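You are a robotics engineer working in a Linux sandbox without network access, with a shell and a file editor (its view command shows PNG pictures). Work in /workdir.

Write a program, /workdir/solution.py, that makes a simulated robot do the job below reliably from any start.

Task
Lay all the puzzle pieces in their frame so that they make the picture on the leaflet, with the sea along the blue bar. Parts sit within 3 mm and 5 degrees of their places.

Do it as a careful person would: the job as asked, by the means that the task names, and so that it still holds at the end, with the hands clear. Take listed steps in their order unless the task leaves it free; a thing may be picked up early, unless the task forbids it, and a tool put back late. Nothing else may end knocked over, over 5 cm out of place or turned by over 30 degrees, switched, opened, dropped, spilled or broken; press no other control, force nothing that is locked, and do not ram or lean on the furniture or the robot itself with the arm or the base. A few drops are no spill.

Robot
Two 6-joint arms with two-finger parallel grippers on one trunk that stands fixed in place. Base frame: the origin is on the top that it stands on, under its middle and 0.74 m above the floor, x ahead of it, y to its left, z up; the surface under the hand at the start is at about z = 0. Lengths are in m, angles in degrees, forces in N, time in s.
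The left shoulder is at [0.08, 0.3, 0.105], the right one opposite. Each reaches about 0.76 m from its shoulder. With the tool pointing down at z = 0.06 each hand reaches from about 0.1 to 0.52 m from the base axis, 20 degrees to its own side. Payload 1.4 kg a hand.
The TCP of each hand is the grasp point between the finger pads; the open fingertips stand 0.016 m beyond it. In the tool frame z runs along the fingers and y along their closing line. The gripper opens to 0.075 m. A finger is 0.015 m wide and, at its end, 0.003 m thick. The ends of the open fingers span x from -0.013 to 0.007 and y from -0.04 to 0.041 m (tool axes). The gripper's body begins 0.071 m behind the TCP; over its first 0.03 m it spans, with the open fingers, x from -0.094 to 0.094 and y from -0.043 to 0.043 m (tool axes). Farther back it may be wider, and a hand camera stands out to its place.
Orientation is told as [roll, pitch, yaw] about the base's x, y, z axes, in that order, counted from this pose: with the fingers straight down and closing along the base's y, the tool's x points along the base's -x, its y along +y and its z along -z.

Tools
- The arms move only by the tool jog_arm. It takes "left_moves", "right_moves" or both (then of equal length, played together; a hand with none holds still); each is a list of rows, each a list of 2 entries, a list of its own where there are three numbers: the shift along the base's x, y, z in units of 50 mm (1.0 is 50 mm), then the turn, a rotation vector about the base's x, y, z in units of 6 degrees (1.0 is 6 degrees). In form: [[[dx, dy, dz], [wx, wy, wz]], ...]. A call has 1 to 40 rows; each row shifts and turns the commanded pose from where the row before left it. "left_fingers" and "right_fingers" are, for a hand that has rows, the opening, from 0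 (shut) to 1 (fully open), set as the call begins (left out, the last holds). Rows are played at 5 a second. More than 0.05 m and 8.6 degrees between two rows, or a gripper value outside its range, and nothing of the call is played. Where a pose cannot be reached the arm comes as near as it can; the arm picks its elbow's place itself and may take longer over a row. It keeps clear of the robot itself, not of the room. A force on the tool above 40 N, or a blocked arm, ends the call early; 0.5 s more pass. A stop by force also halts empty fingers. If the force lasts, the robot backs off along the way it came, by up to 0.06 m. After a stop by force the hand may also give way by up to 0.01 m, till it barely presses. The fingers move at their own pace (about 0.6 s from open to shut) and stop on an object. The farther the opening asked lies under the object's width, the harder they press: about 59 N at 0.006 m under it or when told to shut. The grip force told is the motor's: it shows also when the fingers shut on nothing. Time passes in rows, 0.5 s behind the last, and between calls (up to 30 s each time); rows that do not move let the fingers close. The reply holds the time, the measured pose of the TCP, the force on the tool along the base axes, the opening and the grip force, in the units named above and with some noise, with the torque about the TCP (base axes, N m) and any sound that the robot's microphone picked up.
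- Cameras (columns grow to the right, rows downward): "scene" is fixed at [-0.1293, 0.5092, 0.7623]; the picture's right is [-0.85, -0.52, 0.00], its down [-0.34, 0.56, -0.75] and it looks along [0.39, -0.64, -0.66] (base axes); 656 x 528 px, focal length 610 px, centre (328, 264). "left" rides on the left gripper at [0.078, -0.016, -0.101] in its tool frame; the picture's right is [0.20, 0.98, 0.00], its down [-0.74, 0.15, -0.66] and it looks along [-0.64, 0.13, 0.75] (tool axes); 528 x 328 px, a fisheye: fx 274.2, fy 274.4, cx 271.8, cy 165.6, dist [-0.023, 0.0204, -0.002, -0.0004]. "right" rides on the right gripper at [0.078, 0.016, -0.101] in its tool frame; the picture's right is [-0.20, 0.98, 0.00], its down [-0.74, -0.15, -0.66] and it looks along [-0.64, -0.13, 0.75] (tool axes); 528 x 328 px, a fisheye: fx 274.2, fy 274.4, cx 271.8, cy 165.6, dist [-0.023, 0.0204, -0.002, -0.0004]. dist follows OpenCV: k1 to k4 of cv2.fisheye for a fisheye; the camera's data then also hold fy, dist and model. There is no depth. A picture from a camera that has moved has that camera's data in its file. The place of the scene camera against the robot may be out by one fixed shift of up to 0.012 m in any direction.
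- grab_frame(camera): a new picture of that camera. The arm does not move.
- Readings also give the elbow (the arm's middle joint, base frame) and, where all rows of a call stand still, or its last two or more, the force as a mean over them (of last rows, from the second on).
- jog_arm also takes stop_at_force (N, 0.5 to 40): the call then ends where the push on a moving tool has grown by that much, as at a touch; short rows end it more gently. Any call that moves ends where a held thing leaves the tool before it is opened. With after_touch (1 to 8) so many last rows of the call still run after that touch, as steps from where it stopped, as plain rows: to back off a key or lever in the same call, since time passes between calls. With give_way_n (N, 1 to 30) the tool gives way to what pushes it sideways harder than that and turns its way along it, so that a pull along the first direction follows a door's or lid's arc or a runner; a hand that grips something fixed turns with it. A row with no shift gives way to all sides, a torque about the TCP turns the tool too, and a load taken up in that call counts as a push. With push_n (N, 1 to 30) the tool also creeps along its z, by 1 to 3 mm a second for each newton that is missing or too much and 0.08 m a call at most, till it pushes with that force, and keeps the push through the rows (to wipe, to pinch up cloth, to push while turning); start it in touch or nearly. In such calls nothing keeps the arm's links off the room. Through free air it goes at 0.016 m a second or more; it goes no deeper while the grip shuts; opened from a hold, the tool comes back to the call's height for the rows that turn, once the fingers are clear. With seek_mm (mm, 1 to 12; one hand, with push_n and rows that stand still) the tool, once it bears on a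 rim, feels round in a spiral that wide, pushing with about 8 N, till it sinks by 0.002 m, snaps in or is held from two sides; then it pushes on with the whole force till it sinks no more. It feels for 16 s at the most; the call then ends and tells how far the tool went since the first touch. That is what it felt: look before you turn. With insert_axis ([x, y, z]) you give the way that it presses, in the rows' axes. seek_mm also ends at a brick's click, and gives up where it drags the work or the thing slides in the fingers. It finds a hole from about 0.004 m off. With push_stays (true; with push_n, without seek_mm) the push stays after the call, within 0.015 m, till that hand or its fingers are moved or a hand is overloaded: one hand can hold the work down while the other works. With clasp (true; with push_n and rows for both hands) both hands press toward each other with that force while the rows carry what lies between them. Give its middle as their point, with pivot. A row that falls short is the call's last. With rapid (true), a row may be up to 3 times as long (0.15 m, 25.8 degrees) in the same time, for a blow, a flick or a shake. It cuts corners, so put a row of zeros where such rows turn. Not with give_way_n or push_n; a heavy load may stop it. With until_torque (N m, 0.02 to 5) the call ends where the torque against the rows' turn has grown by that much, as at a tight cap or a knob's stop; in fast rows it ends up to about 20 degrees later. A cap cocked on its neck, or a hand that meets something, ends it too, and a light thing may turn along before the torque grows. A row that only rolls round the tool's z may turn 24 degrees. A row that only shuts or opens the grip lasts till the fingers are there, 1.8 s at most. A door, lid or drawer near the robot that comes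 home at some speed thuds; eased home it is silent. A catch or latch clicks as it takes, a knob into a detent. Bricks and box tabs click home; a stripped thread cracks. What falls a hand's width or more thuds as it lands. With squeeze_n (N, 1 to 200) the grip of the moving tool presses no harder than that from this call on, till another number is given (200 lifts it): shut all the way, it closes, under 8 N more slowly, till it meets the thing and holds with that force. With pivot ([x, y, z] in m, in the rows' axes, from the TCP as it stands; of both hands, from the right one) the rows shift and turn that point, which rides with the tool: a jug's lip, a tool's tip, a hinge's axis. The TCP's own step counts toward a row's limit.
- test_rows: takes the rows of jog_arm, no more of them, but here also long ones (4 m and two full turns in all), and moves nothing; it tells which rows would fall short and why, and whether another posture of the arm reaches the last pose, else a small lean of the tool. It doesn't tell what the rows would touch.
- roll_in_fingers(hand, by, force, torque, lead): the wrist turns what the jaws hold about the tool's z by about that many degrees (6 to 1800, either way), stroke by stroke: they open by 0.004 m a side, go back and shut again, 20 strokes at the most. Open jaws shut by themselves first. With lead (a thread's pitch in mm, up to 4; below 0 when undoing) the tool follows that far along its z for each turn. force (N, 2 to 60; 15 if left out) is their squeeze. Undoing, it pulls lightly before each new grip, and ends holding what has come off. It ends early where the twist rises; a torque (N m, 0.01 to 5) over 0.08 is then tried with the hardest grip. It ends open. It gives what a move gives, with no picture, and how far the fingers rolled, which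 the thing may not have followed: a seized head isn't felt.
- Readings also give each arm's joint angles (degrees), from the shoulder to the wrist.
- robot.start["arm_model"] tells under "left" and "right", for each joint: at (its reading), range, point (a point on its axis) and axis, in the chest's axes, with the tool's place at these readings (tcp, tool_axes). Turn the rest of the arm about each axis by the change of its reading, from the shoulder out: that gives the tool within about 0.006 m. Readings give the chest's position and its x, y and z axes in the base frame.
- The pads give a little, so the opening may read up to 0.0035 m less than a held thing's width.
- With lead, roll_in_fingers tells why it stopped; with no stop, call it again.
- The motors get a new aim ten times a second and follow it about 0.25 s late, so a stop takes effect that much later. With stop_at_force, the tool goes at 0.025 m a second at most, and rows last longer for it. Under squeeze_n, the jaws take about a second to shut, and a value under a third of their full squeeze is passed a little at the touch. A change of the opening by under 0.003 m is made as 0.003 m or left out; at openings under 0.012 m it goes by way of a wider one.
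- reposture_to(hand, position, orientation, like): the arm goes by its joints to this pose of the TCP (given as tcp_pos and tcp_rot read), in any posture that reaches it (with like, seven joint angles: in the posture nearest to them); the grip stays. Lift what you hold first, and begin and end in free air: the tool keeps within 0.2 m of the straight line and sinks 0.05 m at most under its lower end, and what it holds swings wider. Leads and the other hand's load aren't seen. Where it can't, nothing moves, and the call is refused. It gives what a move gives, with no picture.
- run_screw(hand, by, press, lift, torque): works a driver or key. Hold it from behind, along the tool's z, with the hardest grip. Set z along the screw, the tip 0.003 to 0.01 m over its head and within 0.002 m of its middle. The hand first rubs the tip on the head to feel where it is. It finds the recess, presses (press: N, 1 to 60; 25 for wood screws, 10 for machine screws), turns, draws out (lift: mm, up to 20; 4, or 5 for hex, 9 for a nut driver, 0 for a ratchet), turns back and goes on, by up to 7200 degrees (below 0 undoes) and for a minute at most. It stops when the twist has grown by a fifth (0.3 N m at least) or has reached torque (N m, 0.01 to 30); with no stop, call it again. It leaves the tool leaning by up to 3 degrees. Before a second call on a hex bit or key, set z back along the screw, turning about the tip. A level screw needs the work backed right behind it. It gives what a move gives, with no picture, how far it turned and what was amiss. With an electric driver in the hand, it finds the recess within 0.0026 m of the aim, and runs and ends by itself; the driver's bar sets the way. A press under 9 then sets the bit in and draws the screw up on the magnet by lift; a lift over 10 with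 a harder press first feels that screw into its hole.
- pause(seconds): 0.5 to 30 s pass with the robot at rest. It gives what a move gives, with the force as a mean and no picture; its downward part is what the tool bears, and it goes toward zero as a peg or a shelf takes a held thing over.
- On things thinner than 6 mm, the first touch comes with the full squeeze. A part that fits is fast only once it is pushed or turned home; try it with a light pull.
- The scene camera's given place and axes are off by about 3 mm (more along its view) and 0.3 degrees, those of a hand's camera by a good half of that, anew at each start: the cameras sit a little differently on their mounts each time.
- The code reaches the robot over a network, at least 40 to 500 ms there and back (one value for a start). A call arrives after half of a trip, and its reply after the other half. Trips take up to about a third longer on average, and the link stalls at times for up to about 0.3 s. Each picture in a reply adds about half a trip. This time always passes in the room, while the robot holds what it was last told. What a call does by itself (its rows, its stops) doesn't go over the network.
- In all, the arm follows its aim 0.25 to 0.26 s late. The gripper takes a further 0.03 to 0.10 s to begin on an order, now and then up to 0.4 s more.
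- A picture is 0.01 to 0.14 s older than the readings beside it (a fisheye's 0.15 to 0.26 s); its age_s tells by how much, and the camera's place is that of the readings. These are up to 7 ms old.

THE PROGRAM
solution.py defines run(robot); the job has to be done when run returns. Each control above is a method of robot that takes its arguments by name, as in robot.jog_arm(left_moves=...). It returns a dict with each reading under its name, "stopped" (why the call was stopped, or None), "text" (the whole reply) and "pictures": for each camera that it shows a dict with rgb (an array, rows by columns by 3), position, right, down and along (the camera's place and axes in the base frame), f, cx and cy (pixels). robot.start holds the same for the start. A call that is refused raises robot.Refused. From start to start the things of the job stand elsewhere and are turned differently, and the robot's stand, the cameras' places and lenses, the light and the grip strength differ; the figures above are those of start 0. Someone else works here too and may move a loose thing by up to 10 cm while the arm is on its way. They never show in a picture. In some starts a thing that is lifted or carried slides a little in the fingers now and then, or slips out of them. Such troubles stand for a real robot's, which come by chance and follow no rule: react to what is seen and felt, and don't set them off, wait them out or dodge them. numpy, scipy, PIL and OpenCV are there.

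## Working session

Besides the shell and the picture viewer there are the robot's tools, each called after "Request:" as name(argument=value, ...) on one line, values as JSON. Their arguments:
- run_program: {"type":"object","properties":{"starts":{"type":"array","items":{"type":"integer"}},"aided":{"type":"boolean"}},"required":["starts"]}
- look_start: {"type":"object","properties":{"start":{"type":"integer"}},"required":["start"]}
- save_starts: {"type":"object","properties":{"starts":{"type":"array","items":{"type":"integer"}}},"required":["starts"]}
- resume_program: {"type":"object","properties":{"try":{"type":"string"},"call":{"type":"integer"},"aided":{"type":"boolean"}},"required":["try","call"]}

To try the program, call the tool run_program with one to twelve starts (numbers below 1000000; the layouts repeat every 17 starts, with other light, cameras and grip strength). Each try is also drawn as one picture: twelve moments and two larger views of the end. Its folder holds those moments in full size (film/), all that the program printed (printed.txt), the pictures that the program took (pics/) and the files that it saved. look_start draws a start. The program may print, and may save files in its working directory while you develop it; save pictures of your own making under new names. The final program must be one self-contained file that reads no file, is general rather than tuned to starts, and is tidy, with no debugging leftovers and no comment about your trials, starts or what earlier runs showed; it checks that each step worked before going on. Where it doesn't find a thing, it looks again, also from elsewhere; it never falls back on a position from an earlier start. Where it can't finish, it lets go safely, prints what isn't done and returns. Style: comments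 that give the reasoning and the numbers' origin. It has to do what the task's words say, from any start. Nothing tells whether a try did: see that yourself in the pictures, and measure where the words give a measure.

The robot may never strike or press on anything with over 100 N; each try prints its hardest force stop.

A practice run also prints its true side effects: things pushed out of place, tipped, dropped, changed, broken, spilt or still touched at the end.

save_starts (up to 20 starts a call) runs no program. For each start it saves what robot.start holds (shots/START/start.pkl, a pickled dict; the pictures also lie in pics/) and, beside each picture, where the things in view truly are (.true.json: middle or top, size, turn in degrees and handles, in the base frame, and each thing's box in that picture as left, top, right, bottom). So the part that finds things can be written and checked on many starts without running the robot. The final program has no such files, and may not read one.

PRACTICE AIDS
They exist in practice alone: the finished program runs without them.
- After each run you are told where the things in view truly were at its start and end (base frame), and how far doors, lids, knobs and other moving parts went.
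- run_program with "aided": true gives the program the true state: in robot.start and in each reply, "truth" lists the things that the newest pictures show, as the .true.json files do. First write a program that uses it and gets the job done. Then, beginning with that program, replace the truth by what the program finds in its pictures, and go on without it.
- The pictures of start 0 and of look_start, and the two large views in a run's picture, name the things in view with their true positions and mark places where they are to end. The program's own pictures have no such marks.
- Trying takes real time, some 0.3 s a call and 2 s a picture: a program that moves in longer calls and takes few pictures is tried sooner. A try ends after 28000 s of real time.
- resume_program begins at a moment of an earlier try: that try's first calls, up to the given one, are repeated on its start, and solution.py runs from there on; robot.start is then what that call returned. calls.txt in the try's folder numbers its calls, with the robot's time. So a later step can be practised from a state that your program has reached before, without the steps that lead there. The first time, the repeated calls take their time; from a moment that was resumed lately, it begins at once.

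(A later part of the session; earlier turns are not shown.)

```bash
cd /workdir && cat src/d_job.py | head -520
```

```text
# ------------------------------------------------------------------- the job

# The knob is pinched between the middles of the pads' ends, 12 mm up, which keeps
# the fingertips 5 mm off the print. Leaning the hand about its closing line does
# not change the hold on a round knob, and gets it closer in or farther out.
PINCH, PINCH_HEIGHT = np.array((1.5, 0, 9)), 12
LEANS, TURNS = np.array((0, 14, 26, -20)), np.arange(0, 360, 10)
GRIPS = np.array([[pose(PINCH, (0, -lean, 0)) @ pose((0, 0, PINCH_HEIGHT), DOWN) @ flat(0, 0, 0, turn)
                   for turn in TURNS] for lean in LEANS])
OPEN = 38           # 12 mm to spare on each side of a knob, and clear of the next one
HOVER = THICKNESS + 5       # height of a piece's top over the frame's while it is lined up
APPROACH = pose((0, 0, 40))     # from here the fingers come down along the knob
GROUND = table_grid(4)
# From these spots (mirrored for the right arm) a hand's camera sees all that it reaches.
STATIONS = ((270, 90), (140, 0), (110, 150), (400, -10), (430, 140), (270, 280),
            (440, 340), (430, 540), (300, 560), (180, 620), (80, 480), (230, 440))

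Plan = namedtuple("Plan", "arm grip key")


def ease(arm, place):
    """The arm's slack in each of the GRIPS on a piece that lies there; leaning costs a little."""
    slack = np.array([[arm.slack(place @ inv(grip)) for grip in row] for row in GRIPS])
    return np.minimum(slack, 18) * (1 - abs(LEANS[:, None] - 2) / 35)


def rim_height(k, place):
    return moved(place, with_z(OUTLINES[k]))[:, 2].max()


def rim_shift(k, a, b):
    """The farthest that the rim of piece k moves sideways between two poses."""
    rim = with_z(OUTLINES[k]) * (k != SUN)
    return norm((moved(a, rim) - moved(b, rim))[:, :2], axis=1).max()


class Hole:
    """The hole that the frame and the laid pieces, as they lie, leave for piece k."""

    def __init__(self, k, laid):
        points, ways = sampled(OUTLINES[k])
        rim = moved(home(k), with_z(points))
        self.home, self.outward = home(k), ways[:, ::-1] * (1, -1)
        self.edge = with_z(points * (k != SUN), -THICKNESS)     # turning the sun changes no gap
        self.widths = np.full(len(points), GAP)
        for j in neighbours(k):
            in_j = moved(inv(home(j)), rim)
            # A neighbour still to come can give way a little.
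            give = self.outward_part(moved(laid[j], in_j) - rim) if j in laid else 0.3
            self.widths = np.where(depth_in(OUTLINES[j], in_j) > -1.5 * GAP, GAP + give, self.widths)

        def placed(x):
            return self.home @ flat(x[0], x[1], 0, x[2])

        self.best = placed(minimize(lambda x: np.logaddexp.reduce(-5 * self.gaps(placed(x))), (0, 0, 0)).x)
        self.room = self.gaps(self.best).min()

    def outward_part(self, shifts):
        return (shifts[:, :2] * self.outward).sum(1)

    def gaps(self, place):
        return self.widths - self.outward_part(moved(place, self.edge) - moved(self.home, self.edge))


class Job:
    def __init__(self, robot):
        self.robot, self.table, self.finder = robot, Table(), Finder()
        self.arms = [Arm(robot, name, self.table.offsets[name]) for name in ("left", "right")]
        self.troubles = (Trouble, robot.Refused, np.linalg.LinAlgError)
        self.hints = {}             # rough places of things that no hand has looked at
        self.laid = {}              # pieces in the frame, with their poses in its axes
        self.ground = np.zeros(GROUND.shape[:2], bool)      # where it is seen to be flat
        self.origin = None          # where the held piece came from
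        self.awkward = False        # the held piece would not go in as it is gripped now
        self.again = set()          # laid pieces that are to be laid anew
        self.ruled_out = set()      # the keys of plans that have failed
        self.frame_score = 1        # how well the frame fitted last time
        self.failures, self.searches, self.layings = Counter(), Counter(), Counter()

    # -- looking

    def glance(self, picture):
        """Take hints from the scene camera, which sees widely but only to within 30 mm."""
        view, best = View(picture, camera_of(picture)), {}
        score, place = self.finder.frame(view)
        if score > 0.25:
            self.hints[FRAME] = place
        for guesses in self.finder.pieces(view):
            fits = [view.fit(place, {k: np.eye(4)}, (3, 3, 1, 0.3, 0.3, 6), (3, 2))
                    for _, k, place in guesses]
            # A plain disc is easily mistaken, so the sun has to match better.
            score, k, place = max(((score + fit.score - 0.3 * (k == SUN), k, levelled(fit.pose))
                                   for (score, k, _), fit in zip(guesses, fits)), key=lambda g: g[0])
            if score > best.get(k, 1.1):
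                best[k], self.hints[k] = score, place

    def where(self, thing):
        return self.table[thing] if thing in self.table else self.hints.get(thing)

    def lose(self, thing):
        self.table.forget(thing)
        self.hints.pop(thing, None)

    def view(self, arm):
        """A picture from the arm's hand. What it holds is measured anew and masked."""
        view, k = arm.view(), arm.held
        if k is not None:
            fit = self.fit_piece(view, k, arm.tool() @ arm.grip, thorough=True)
            debug("  grip", k, difference(inv(arm.tool()) @ fit.pose, arm.grip), (inv(arm.tool()) @ fit.pose)[:3, 3], round(fit.score, 2), round(arm.width, 1)) #D
            if fit.score < 0.55:
                raise Trouble(f"piece {k} is not seen in the hand")
            arm.grip = inv(arm.tool()) @ fit.pose
            self.cover_piece(view, view.hidden, k, fit.pose)
        return view

    @staticmethod
    def cover_piece(view, mask, k, place):
        body = np.r_[with_z(OUTLINES[k]), with_z(OUTLINES[k], -THICKNESS), KNOB]
        view.cover(mask, moved(place, body), 3)

    @staticmethod
    def fit_piece(view, k, guess, thorough=False):
        """Fit one piece; with thorough, from a ring of other starts too until one fits well."""
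        nudges = [np.zeros(6)]
        if thorough:
            steps = np.diag((5, 5, 5, 9, 9, 9))[:3 if k == SUN else 6]
            nudges += [size * step for size in (1, -1, 2, -2) for step in steps]
        # A disc shows nothing of its turn and little of its tilt.
        spread = (5, 5, 4, 1.5, 1.5, 0.01) if k == SUN else (5, 5, 6, 4, 4, 6)
        best = None
        for nudge in nudges:
            for reaches in ((4, 2, 2), (9, 6, 3, 2)):
                fit = view.fit(guess @ pose(nudge[:3], nudge[3:]), {k: np.eye(4)}, spread, reaches)
                if best is None or fit.score > best.score:
                    best = fit
                if best.score > 0.88:
                    return best
        return best

    def pieces_in(self, view, centre):
        """Every piece that can be told for sure in a hand's picture."""
        fits = {}
        for guesses in self.finder.pieces(view, centre, 230):
            k, fit = max(((k, self.fit_piece(view, k, place)) for score, k, place in guesses
                          if score > guesses[0][0] - 0.2),
                         key=lambda g: g[1].score - 0.1 * (g[0] == SUN))
            # A wrong piece of like shape matches up to two thirds of its edges.
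            sure = fit.seen[k] > 0.5 and fit.score > (0.88 if k == SUN else 0.76)
            if sure and (k not in fits or fit.score > fits[k].score):
                fits[k] = fit
            elif fit.score > 0.65 and fit.seen[k] > .5: debug("  unsure", k, round(fit.score, 2), round(fit.seen[k], 2), fit.pose[:3, 3]) #D
        return fits

    def look(self, arm, view=None):
        """Note the loose pieces and the flat ground under the arm's camera."""
        view = view or self.view(arm)
        fits = {k: fit for k, fit in self.pieces_in(view, arm.tool()[:2, 3]).items()
                if k not in self.laid and k != arm.held}
        self.table.update(arm, view, fits)
        debug("  look", " ".join(f"{k}:{f.score:.2f}" for k, f in fits.items()), "off", arm.offsets) #D
        # Ground is flat where it is plain and grey, or where a piece lies flat on it.
        image = cv2.GaussianBlur(view.image, (0, 0), 1.2)
        plain = np.uint8((norm(hue(image), axis=2) < 0.55)
                         & (norm(np.gradient(image[..., 0]), axis=0) < 0.07 * image[..., 0]))
        for k, fit in fits.items():
            if tilt_of(self.table[k]) < 1:
                self.cover_piece(view, plain, k, fit.pose)
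        at = view.pixels(np.dstack([GROUND, np.full(self.ground.shape, 4)]))
        fresh = ((read(view.hidden, at, cv2.INTER_NEAREST) == 0)
                 & (norm(GROUND - view.camera[:2, 3], axis=2) < 1.4 * view.camera[2, 3]))
        self.ground[fresh] = read(cv2.medianBlur(plain, 5), at, cv2.INTER_NEAREST)[fresh]
        return fits

    def spot(self, arm, k):
        """Look for piece k about where it is expected, be it aslant or among laid pieces."""
        view, expected = self.view(arm), self.where(k)
        if k in self.look(arm, view):
            return True
        guesses = [expected, *self.finder.aslant(view, k, expected[:2, 3])]
        fit = max((self.fit_piece(view, k, guess) for guess in guesses), key=lambda fit: fit.score)
        fit = self.fit_piece(view, k, fit.pose, thorough=True)
        debug("  spot", k, difference(fit.pose, expected), np.array([fit.score, fit.seen[k], tilt_of(fit.pose), fit.pose[2, 3]])) #D
        # Between its neighbours a dark piece shows little more than half of its edges.
        enough = 0.55 if rim_shift(k, fit.pose, expected) < 6 and k != SUN else 0.74
        if fit.seen[k] < 0.5 or fit.score < enough:
            return False
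        self.table.update(arm, view, {k: fit})
        return True

    def frame_guesses(self, arm, view):
        if FRAME in self.table:
            yield self.table[FRAME]
        if self.laid:
            for k, fit in self.pieces_in(view, arm.tool()[:2, 3]).items():
                if k in self.laid and k != SUN:
                    yield levelled(fit.pose) @ inv(self.laid[k])
        if FRAME in self.table:
            yield from (self.table[FRAME] @ flat(x, y, 0, 0) for x, y in box(-8, -8, 8, 8))
        _, place = self.finder.frame(view, arm.tool()[:2, 3], 300)
        yield from (place @ flat(x, y, z, 0) for z in (0, 10, -10)
                    for x, y in [(0, 0), *box(-8, -8, 8, 8)])

    def see_frame(self, arm, view):
        """Fit the frame with the pieces in it; gives its pose as that picture has it."""
        places, best = {FRAME: np.eye(4), **self.laid}, None
        # The rims of the trays look like the frame's: a fit that has caught one of
        # them matches up to 80 % of the edges, the right one about 90 %.
        for guess in self.frame_guesses(arm, view):
            fit = view.fit(guess, places, (6, 6, 6, 2, 2, 3), (10, 6, 3))
            fit = view.fit(fit.pose, places, (3, 3, 3, 1, 1, 1), (3, 2), loose=True)
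            if fit.seen[FRAME] > 0.12 and (best is None or fit.score > best.score):
                best = fit
            if best and best.score > min(0.84, self.frame_score - 0.02):
                break
        if best: debug("  frame", best.pose[:3, 3], np.array([yaw_of(best.pose), tilt_of(best.pose), best.seen[FRAME], best.found[FRAME], best.score]), np.sqrt(np.diag(best.covariance))[:3]) #D
        if best is None or best.score < 0.7 or np.trace(best.covariance[:3, :3]) > 1.5 ** 2:
            self.hints[FRAME] = self.where(FRAME)
            self.table.forget(FRAME)
            raise Trouble("the frame is not seen clearly")
        self.laid.update({k: best.places[k] for k in self.laid
                          if best.seen[k] > 0.45 and best.found[k] > 0.7})
        self.table.update(arm, view, {FRAME: best})
        self.frame_score = best.score
        return best.pose

    def use(self, arm):
        for other in self.arms:
            if other is not arm:
                other.park()

    def overlook(self, arm, x, y, twists=range(-100, 101, 25)):
        """Bring the camera high over a spot, with the fingers 60 mm short of it."""
        self.use(arm)
        tools = [arm.upright(x, y, 120, twist) @ pose((back, 0, 0))
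                 for back in (60, 0) for twist in twists]
        for tool in sorted(tools, key=lambda tool: -min(arm.slack(tool), 4))[:4]:
            if arm.can_visit(tool):
                arm.travel(tool, opening=0)
                return True
        return False

    def nearest_arm(self, place):
        return self.holder() or min(self.arms, key=lambda arm: arm.reach(place))

    def holder(self):
        return next((arm for arm in self.arms if arm.held is not None), None)

    def tour(self):
        """Look over the table by hand, giving the arm and its picture at each station."""
        for arm in [self.holder()] if self.holder() else self.arms:
            for x, y in STATIONS:
                if self.overlook(arm, x, y * arm.side):
                    view = self.view(arm)
                    self.look(arm, view)
                    yield arm, view

    def search(self, thing):
        """Look for a thing: by turns with the scene camera, and by hand all over the table."""
        self.searches[thing] += 1
        if self.searches[thing] % 2:
            self.use(self.holder())
            self.glance(self.robot.grab_frame(camera="scene")["pictures"]["scene"])
            if self.where(thing) is not None:
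                return
        for arm, view in self.tour():
            if thing == FRAME:
                score, place = self.finder.frame(view, arm.tool()[:2, 3], 300)
                if score > 0.25:
                    self.hints[FRAME] = place
            if self.where(thing) is not None:
                return
        raise Trouble("it was not found")

    def seek_way(self, k):
        """With no way to take piece k, look over the table for free ground, and at k anew."""
        self.ruled_out.clear()
        if not any(self.plan(k, False) for _ in self.tour()):
            self.lose(k)
        raise Trouble("there was no way to take it")

    def find_frame(self):
        if self.where(FRAME) is None:
            self.search(FRAME)
        place = self.where(FRAME)
        arm = self.nearest_arm(place)
        try:
            if not self.overlook(arm, *place[:2, 3]):
                raise Trouble("no view of the frame")
            self.see_frame(arm, self.view(arm))
        except Trouble:
            self.lose(FRAME)
            raise

    # -- planning

    def free_spots(self, k):
        """A few clear places for piece k, as near as can be to where both arms reach."""
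        free = self.ground & (GROUND[..., 0] < 450)
        for j in PIECES:
            if j != k and j not in self.laid and self.where(j) is not None:
                free &= norm(GROUND - self.where(j)[:2, 3], axis=2) > norm(OUTLINES[j], axis=1).max()
        room = 4 * cv2.distanceTransform(np.uint8(free), cv2.DIST_L2, 5)
        spots = GROUND[room > norm(OUTLINES[k], axis=1).max() + 7]
        for _ in range(3):
            if len(spots):
                spot = spots[norm(spots - (260, 0.15 * self.table[FRAME][1, 3]), axis=1).argmin()]
                spots = spots[norm(spots - spot, axis=1) > 60]
                # Tops lie at 6 on the table and at 12 on a tray; the soft arm takes up the rest.
                yield flat(*spot, 8, 0)

    def layers(self, k):
        """The arms that may lay piece k: only the nearer one, as a far reach steers badly."""
        reaches = [arm.reach(self.table[FRAME] @ home(k)) for arm in self.arms]
        return [arm for arm, reach in zip(self.arms, reaches) if reach < min(reaches) + 30]

    def stops(self, k, direct):
        """Where to take piece k: (place, the ease of going on from there at each of the TURNS)."""
        target = self.table[FRAME] @ home(k)
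        if direct:
            return [(target, np.where((TURNS == 0) | (k == SUN), np.inf, -np.inf))]
        laying = [ease(arm, target) for arm in self.layers(k)]
        if k == SUN:
            laying = np.max(laying, axis=2, keepdims=True)
        stops = []
        for spot in self.free_spots(k):
            taking = [ease(arm, spot) for arm in self.layers(k)]
            stops.append((spot, np.array([np.minimum(np.roll(taking, i, 2), laying).max()
                                          for i in range(len(TURNS))])))
        return stops

    def fingers_free(self, k, tool):
        """Whether the open fingers stay clear of the other pieces' knobs."""
        places = [self.table[FRAME] @ self.laid[j] if j in self.laid else self.table[j]
                  for j in PIECES if j != k and (j in self.laid or j in self.table)]
        tops = [moved(inv(tool) @ place, np.array((0, 0, KNOB_HEIGHT))) for place in places]
        # The box that the fingers' ends fill, widened by a knob's radius.
        return not any((abs(top - (-8, 0, 0)) < (24, 31, 19)).all() for top in tops)

    def plan(self, k, direct):
        """An arm and a grip that take piece k to the frame, or else to a stop on the way."""
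        source, stops, options = self.where(k), self.stops(k, direct), []
        for arm in self.layers(k) if direct else self.arms:
            onward = np.full(GRIPS.shape[:2], -np.inf)
            for place, merits in stops:
                there = ease(arm, place)
                for i, merit in enumerate(merits):
                    onward = np.maximum(onward, np.minimum(np.roll(there, i, 1), merit))
            # The piece will not sit in the hand just as planned: keep 2 in reserve for that.
            for index, value in np.ndenumerate(np.minimum(ease(arm, source), onward - 2)):
                key = (k, direct, arm.name, index, *source[:2, 3] // 10)
                if value > 0 and key not in self.ruled_out:
                    tool = source @ inv(GRIPS[index])
                    value -= 0.4 * np.sqrt(abs(arm.solve(tool) - arm.aim).max())
                    options.append((self.fingers_free(k, tool), value, Plan(arm, GRIPS[index], key)))
        for _, _, plan in sorted(options, key=lambda option: option[:2], reverse=True):
            self.use(plan.arm)
            if any(plan.arm.can_visit(source @ inv(plan.grip), place @ inv(plan.grip))
                   for place in self.destinations(plan.arm, plan.grip, stops)[:1]):
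                return plan
            self.ruled_out.add(plan.key)
        return None

    @staticmethod
    def destinations(arm, grip, stops):
        """The stops, each at each turn, that the arm can serve in this grip; the easiest first."""
        options = [(min(arm.slack(place @ flat(0, 0, 0, turn) @ inv(grip)), merit),
                    place @ flat(0, 0, 0, turn))
                   for place, merits in stops for turn, merit in zip(TURNS, merits) if merit > 0]
        return [place for value, place in sorted(options, key=lambda o: -o[0]) if value > 0]

    # -- handling

    def fetch(self, k, plan):
        """Go over piece k, look, plan again with what was seen, and pick it up."""
        for attempt in range(4):
            arm, above = plan.arm, raised(self.where(k) @ APPROACH @ inv(plan.grip))
            if attempt and abs(arm.solve(above) - arm.aim).max() < 15 and apart(above, arm.tool()) < 35:
                break
            arm.travel(above, opening=OPEN)
            if not (self.spot(arm, k) or self.overlook(arm, *above[:2, 3]) and self.spot(arm, k)):
                self.lose(k)
                raise Trouble("it is not where it was")
            plan = self.plan(k, True) or self.plan(k, False)
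            if plan is None:
                return      # there may be a way once other pieces have gone
        self.ruled_out.add(plan.key)
        self.pick(plan.arm, k, plan.grip)

    def pick(self, arm, k, grip):
        debug("PICK", k, arm.name, self.table[k][:3, 3], "q", arm.solve(self.table[k] @ inv(grip)), "lean", round(180 - tilt_of(grip))) #D
        place = self.table[k]
        arm.go(*arm.way(arm.tool(arm.aim), place @ APPROACH @ inv(grip)),
               place @ inv(grip), opening=OPEN, exact=True)
        for attempt in range(5):
            view, tool = arm.view(), arm.tool()
            fit = self.fit_piece(view, k, self.table[k], thorough=True)
            if fit.score < 0.55:
                raise Trouble("it is not under the hand")
            held = inv(tool) @ fit.pose
            miss = moved(held, np.array((0, 0, PINCH_HEIGHT))) - PINCH
            self.table.update(arm, view, {k: fit})
            debug("  knob miss", miss, round(fit.score, 2)) #D
            # The pads' ends are 12 mm wide; along the closing line the fingers centre the knob.
            if (abs(miss) < np.multiply((2.7, 4, 2.2), 1 + 0.1 * attempt)).all():
                break
            arm.go(arm.tool() @ held @ inv(grip) if k != SUN else arm.tool() @ pose(miss), exact=True)
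        else:
            raise Trouble("the fingers do not get to its knob")
        arm.set_opening(0)
        if not self.knob_in(arm):
            raise Trouble("the fingers did not shut on its knob")
        arm.held, arm.grip = k, pose((0, -miss[1], 0)) @ held
        self.origin = self.table[k]
        self.lose(k)

    @staticmethod
    def knob_in(arm):
        return -4.5 < arm.width - 2 * KNOB_RADIUS < 3       # the pads give by up to 3.5

    def deliver(self, arm):
        """Take the held piece to its hole or, failing that, to a stop on the way."""
        k = arm.held
        for direct in (False,) if self.awkward or arm not in self.layers(k) else (True, False):
            for place in self.destinations(arm, arm.grip, self.stops(k, direct))[:12]:
                if arm.can_visit(place @ inv(arm.grip)):
                    debug("LAY" if direct else "SETDOWN", k, arm.name, place[:3, 3], "q", arm.solve(place @ inv(arm.grip))) #D
                    return self.lay(arm, place) if direct else self.set_down(arm, place)
        self.put_back(arm)
        raise Trouble("there is no place to take it to")

    def set_down(self, arm, place):
        arm.travel(raised(place @ inv(arm.grip)))
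        if any(apart(fit.pose, place) < 60 for fit in self.look(arm).values()):
            raise Trouble("the spot for it is taken")
        arm.go(place @ inv(arm.grip))
        self.let_go(arm)
        self.look(arm)

    def put_back(self, arm):
        arm.travel(raised(self.origin @ APPROACH @ inv(arm.grip)))
        arm.go(self.origin @ inv(arm.grip))
        self.let_go(arm)

    def let_go(self, arm):
        if arm.held is not None:
            # One that has fallen may have come to lie on top of others, 30 mm up.
            place = levelled(arm.tool() @ arm.grip)
            self.hints[arm.held] = at_height(place, min(place[2, 3], 30))
        arm.set_opening(OPEN)
        arm.held, self.awkward = None, False
        arm.go(raised(arm.tool()))

    def lay(self, arm, place):
        """Line the held piece up just over its hole, lower it in and let go.

        A dither lands within about half a millimetre, by chance, so it is repeated
        until the picture shows a hit. The last bit is left to the shoulder alone.
        """
        k, dips = arm.held, 0
        arm.travel(raised(place @ inv(arm.grip)))
        # The shoulder's arc slants, the more the nearer the hole is. The piece is let
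        # go at the depth where it has drifted by 0.9 mm inside the hole.
        slant = arm.slopes(arm.solve(place @ inv(arm.grip)), arm.grip)[:3, 1]
        depth = np.clip(0.9 * abs(slant[2]) / norm(slant[:2]), 1.7, 4)
        for attempt in range(24):
            view = self.view(arm)
            frame = self.see_frame(arm, view)
            frame = arm.tool() @ arm.mount @ inv(view.camera) @ frame
            piece, hole = arm.tool() @ arm.grip, Hole(k, self.laid)
            # It is aimed for half way down; in a tight hole, for the very top.
            level = THICKNESS - depth * np.clip(hole.room - 0.4, 0, 0.5)
            aim = frame @ hole.best @ pose((0, 0, level))
            if k == SUN:
                aim = aim @ flat(0, 0, 0, yaw_of(inv(aim) @ piece))
            if apart(aim, place) > 25 or arm.slack(aim @ inv(arm.grip)) < -2:
                debug("  REPLAN", difference(aim, place), arm.slack(aim @ inv(arm.grip))) #D
                return      # the frame has been moved or the piece has slid: plan again
            height, top = (inv(frame) @ piece)[2, 3], rim_height(k, inv(frame) @ piece)
            if max(height + 1, top + 0.3) < THICKNESS and apart(aim, piece) < 4:
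                debug(f"  IN after {attempt} height {height:.1f} top {top:.1f}", difference(inv(frame) @ piece, home(k))) #D
                self.let_go(arm)
                self.layings[k] += 1
                return self.check_laid(arm, k)
            # Shoulder, wrist pitch, roll and twist together give x, y, z and yaw.
            slopes = arm.slopes(arm.joints, arm.grip)
            change = np.zeros(6)
            change[[1, 3, 4, 5]] = np.linalg.solve(slopes[np.ix_([0, 1, 2, 5], [1, 3, 4, 5])],
                                                   difference(aim, piece)[[0, 1, 2, 5]])
            tilt = tilt_of(inv(aim) @ arm.tool(arm.joints + change) @ arm.grip)
            per_mm = SHOULDER / slopes[2, 1]
            entering, arriving = (arm.tool(arm.joints + per_mm * (z - height)) @ arm.grip
                                  for z in (THICKNESS, level))
            spare, miss = hole.gaps(inv(frame) @ entering).min(), rim_shift(k, aim, arriving)
            # The demands ease with time, and once the piece is on its way down.
            grace = 0.015 * attempt + 0.4 * bool(dips)
            on_course = spare > 0.3 * hole.room - grace and miss < 0.6 + grace and tilt < 2.5
            debug(f"  try {attempt} height {height:.1f} top {top:.1f} miss {miss:.2f} spare {spare:.2f} room {hole.room:.2f} tilt {tilt:.1f}", difference(inv(frame) @ piece, home(k))) #D
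            low, high = height < THICKNESS + 1.5, height > HOVER + 5
            if on_course and dips < 3 and not high:
                arm.dip(per_mm[1] * (THICKNESS - depth - height))
                dips += 1
                continue
            if dips: debug("  BLOCKED") #D
            dips = 0
            if low or high or tilt > 1.5:
                hover = arm.tool(arm.solve(aim @ inv(arm.grip)) + per_mm * (HOVER - level))
                if low:
                    arm.dip(per_mm[1] * (HOVER + 1 - height))
                arm.go(hover, exact=True)
            else:
                # A joint that is nearly right (in mm at the rim) is better left alone.
                effect = abs(change) * (0, 0, 0, 4.4, 3.2, 1)
                arm.trim(change * (effect >= min(np.clip(hole.room / 3, 0.1, 0.25), effect.max())))
        self.awkward = True
        self.make_room(k)
        raise Trouble("it does not go into its hole")

    def make_room(self, k):
        """If the hole of piece k is tight, the neighbour most to blame is to be laid again."""
        around = [j for j in neighbours(k) if j in self.laid]
```

```bash
cd /workdir && sed -n 520,650p src/d_job.py; cat src/dbg.py; cat build.sh
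```

```text
        around = [j for j in neighbours(k) if j in self.laid]
        if around and Hole(k, self.laid).room < 0.5:
            self.again.add(max(around, key=lambda j: Hole(k, {**self.laid, j: home(j)}).room))

    def measure_laid(self, view, frame, k):
        """The pose in the frame of piece k if it lies flush, False if not, None if out of sight."""
        free = self.fit_piece(view, k, frame @ self.laid.get(k, home(k)))
        group = view.fit(frame, {FRAME: np.eye(4), k: home(k), **self.laid}, (1, 1, 1, 0.3, 0.3, 0.3),
                         (4, 3, 2), loose=True)
        debug("  laid?", k, difference(group.places[k], home(k))[[0, 1, 5]], np.array([free.seen[k], free.score, group.found[k], (inv(frame) @ free.pose)[2, 3], rim_height(k, inv(frame) @ free.pose)])) #D
        if group.seen[k] < 0.5:
            return None
        # A piece that rests on a neighbour has its rim 6 mm up on that side.
        flush = group.found[k] > 0.55 and rim_height(k, inv(frame) @ free.pose) < 3.5
        return group.places[k] if flush else False

    def check_laid(self, arm, k):
        view = self.view(arm)
        place = self.measure_laid(view, self.see_frame(arm, view), k)
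        # More than a gap and a half off, it would be in the way of the next piece.
        limit = 1.5 * GAP if self.layings[k] < 2 else 2.7
        if place is None or place is False or apart(place, home(k)) > limit:
            self.look(arm, view)
            raise Trouble("it does not lie right")
        self.laid[k] = place
        self.lose(k)
        print(f"piece {k} laid, {apart(place, home(k)):.1f} mm from its place")

    def check_all(self):
        """Look the finished puzzle over from several sides; take back what is not right."""
        arm, right = self.nearest_arm(self.table[FRAME]), set()
        for x, y in ((-56, 0), (56, 0), *box(-60, -45, 60, 45)):
            if len(right) < len(PIECES) and self.overlook(arm, *moved(self.table[FRAME], np.array((x, y, 0)))[:2]):
                view = self.view(arm)
                frame = self.see_frame(arm, view)
                for k in set(PIECES) - right:
                    place = self.measure_laid(view, frame, k)
                    if (place is not None and place is not False
                            and apart(place, home(k)) < 2.7 and abs(yaw_of(place)) < 4.5):
                        right.add(k)
        self.again = set(PIECES) - right
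        if self.again: debug("NOT RIGHT", self.again) #D
        return not self.again

    # -- the whole

    def in_the_way(self, k):
        """Whether loose piece k lies in or on the frame, or on top of other things."""
        place = self.where(k)
        over_frame = depth_in(box(*FRAME_OUTER), (inv(self.table[FRAME]) @ place)[None, :3, 3])[0] > -10
        return over_frame or place[2, 3] > 18 or tilt_of(place) > 8

    def next_move(self):
        """The piece to do next (None: all are given up) and its plan, if there is one.

        After what is in the way, pieces that go straight to the frame come first, as
        that clears ground for the others. The sun comes last, when its hole is ringed.
        """
        todo = [k for k in PIECES if k not in self.laid and self.failures[k] < 9]
        urgent = [k for k in todo if self.where(k) is not None and self.in_the_way(k)]
        todo = sorted([k for k in todo if k != SUN] or todo, key=lambda k: self.failures[k] // 3)
        known = [k for k in todo if self.where(k) is not None]
        for k, direct in ([(k, direct) for k in urgent for direct in (True, False)]
                          + [(k, direct) for direct in (True, False) for k in known]):
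            plan = self.plan(k, direct)
            if plan:
                return k, plan
        return next((k for k in todo if k not in known), todo[0] if todo else None), None

    def work(self):
        for arm in self.arms:
            arm.calibrate_mount(self.robot.start["pictures"][arm.name])
        self.glance(self.robot.start["pictures"]["scene"])
        for _ in range(200):        # about 40 steps do it when nothing goes wrong
            thing = FRAME
            try:
                if FRAME not in self.table:
                    self.find_frame()
                elif self.holder():
                    thing = self.holder().held
                    self.deliver(self.holder())
                elif self.again:
                    thing = self.again.pop()
                    self.hints[thing] = self.table[FRAME] @ self.laid.pop(thing)
                elif len(self.laid) < len(PIECES):
                    thing, plan = self.next_move()
                    if plan:
                        self.fetch(thing, plan)
                    elif thing is None:
                        return
                    elif self.where(thing) is None:
                        self.search(thing)
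                    else:
                        self.seek_way(thing)
                elif self.check_all():
                    return
            except self.troubles as trouble:
                if not isinstance(trouble, Trouble): debug("EXC", traceback.format_exc()) #D
                print(f"{'frame' if thing == FRAME else f'piece {thing}'}: {trouble}")
                self.failures[thing] += 1
                if self.failures[thing] > 15:
                    return
                self.recover()

    def recover(self):
        """Open and raise each hand that is at work but has no knob in it."""
        for arm in self.arms:
            if not arm.parked and not (arm.held is not None and self.knob_in(arm)):
                with suppress(*self.troubles):
                    self.let_go(arm)

    def finish(self):
        """Put down what is still held and take the hands away, trying each step twice."""
        for arm in self.arms * 2:
            with suppress(*self.troubles):
                if arm.held is not None:
                    self.put_back(arm)
                arm.park()
            self.recover()


def run(robot):
    job = Job(robot)
    job.work()
    job.finish()
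    missing = [k for k in PIECES if k not in job.laid]
    print(f"not done: pieces {missing} are not laid" if missing else "the puzzle is laid")


# ---- development only
import pickle, time, traceback
np.set_printoptions(precision=2, suppress=True, linewidth=200)
REC = None
def debug(*a):
    print(f"[{REC.n} {REC.clock:.0f}]" if REC else "", *a)
class Rec:
    def __init__(s, robot):
        s.r = robot; s.start = robot.start; s.Refused = robot.Refused; s.n = 0; s.clock = 0
        s.f = open('log.pkl', 'wb'); pickle.dump(('start', {}, robot.start), s.f)
    def __getattr__(s, n):
        fn = getattr(s.r, n)
        def g(**k):
            o = fn(**k); pickle.dump((n, k, o), s.f); s.f.flush(); s.n += 1; s.clock = o.get('clock', s.clock)
            return o
        return g
_run = run
def run(robot):
    global REC
    REC = Rec(robot); t0 = time.time()
    try: _run(REC)
    except Exception: print(traceback.format_exc())
    print('real', time.time() - t0, 'cpu', time.process_time(), 'calls', REC.n, 'clock', REC.clock)
cd /workdir
if [ "$1" = final ]; then cat src/a_model.py src/b_vision.py src/c_arm.py src/d_job.py | grep -v '#D$' > solution.py
else cat src/a_model.py src/b_vision.py src/c_arm.py src/d_job.py src/dbg.py > solution.py; fi
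```

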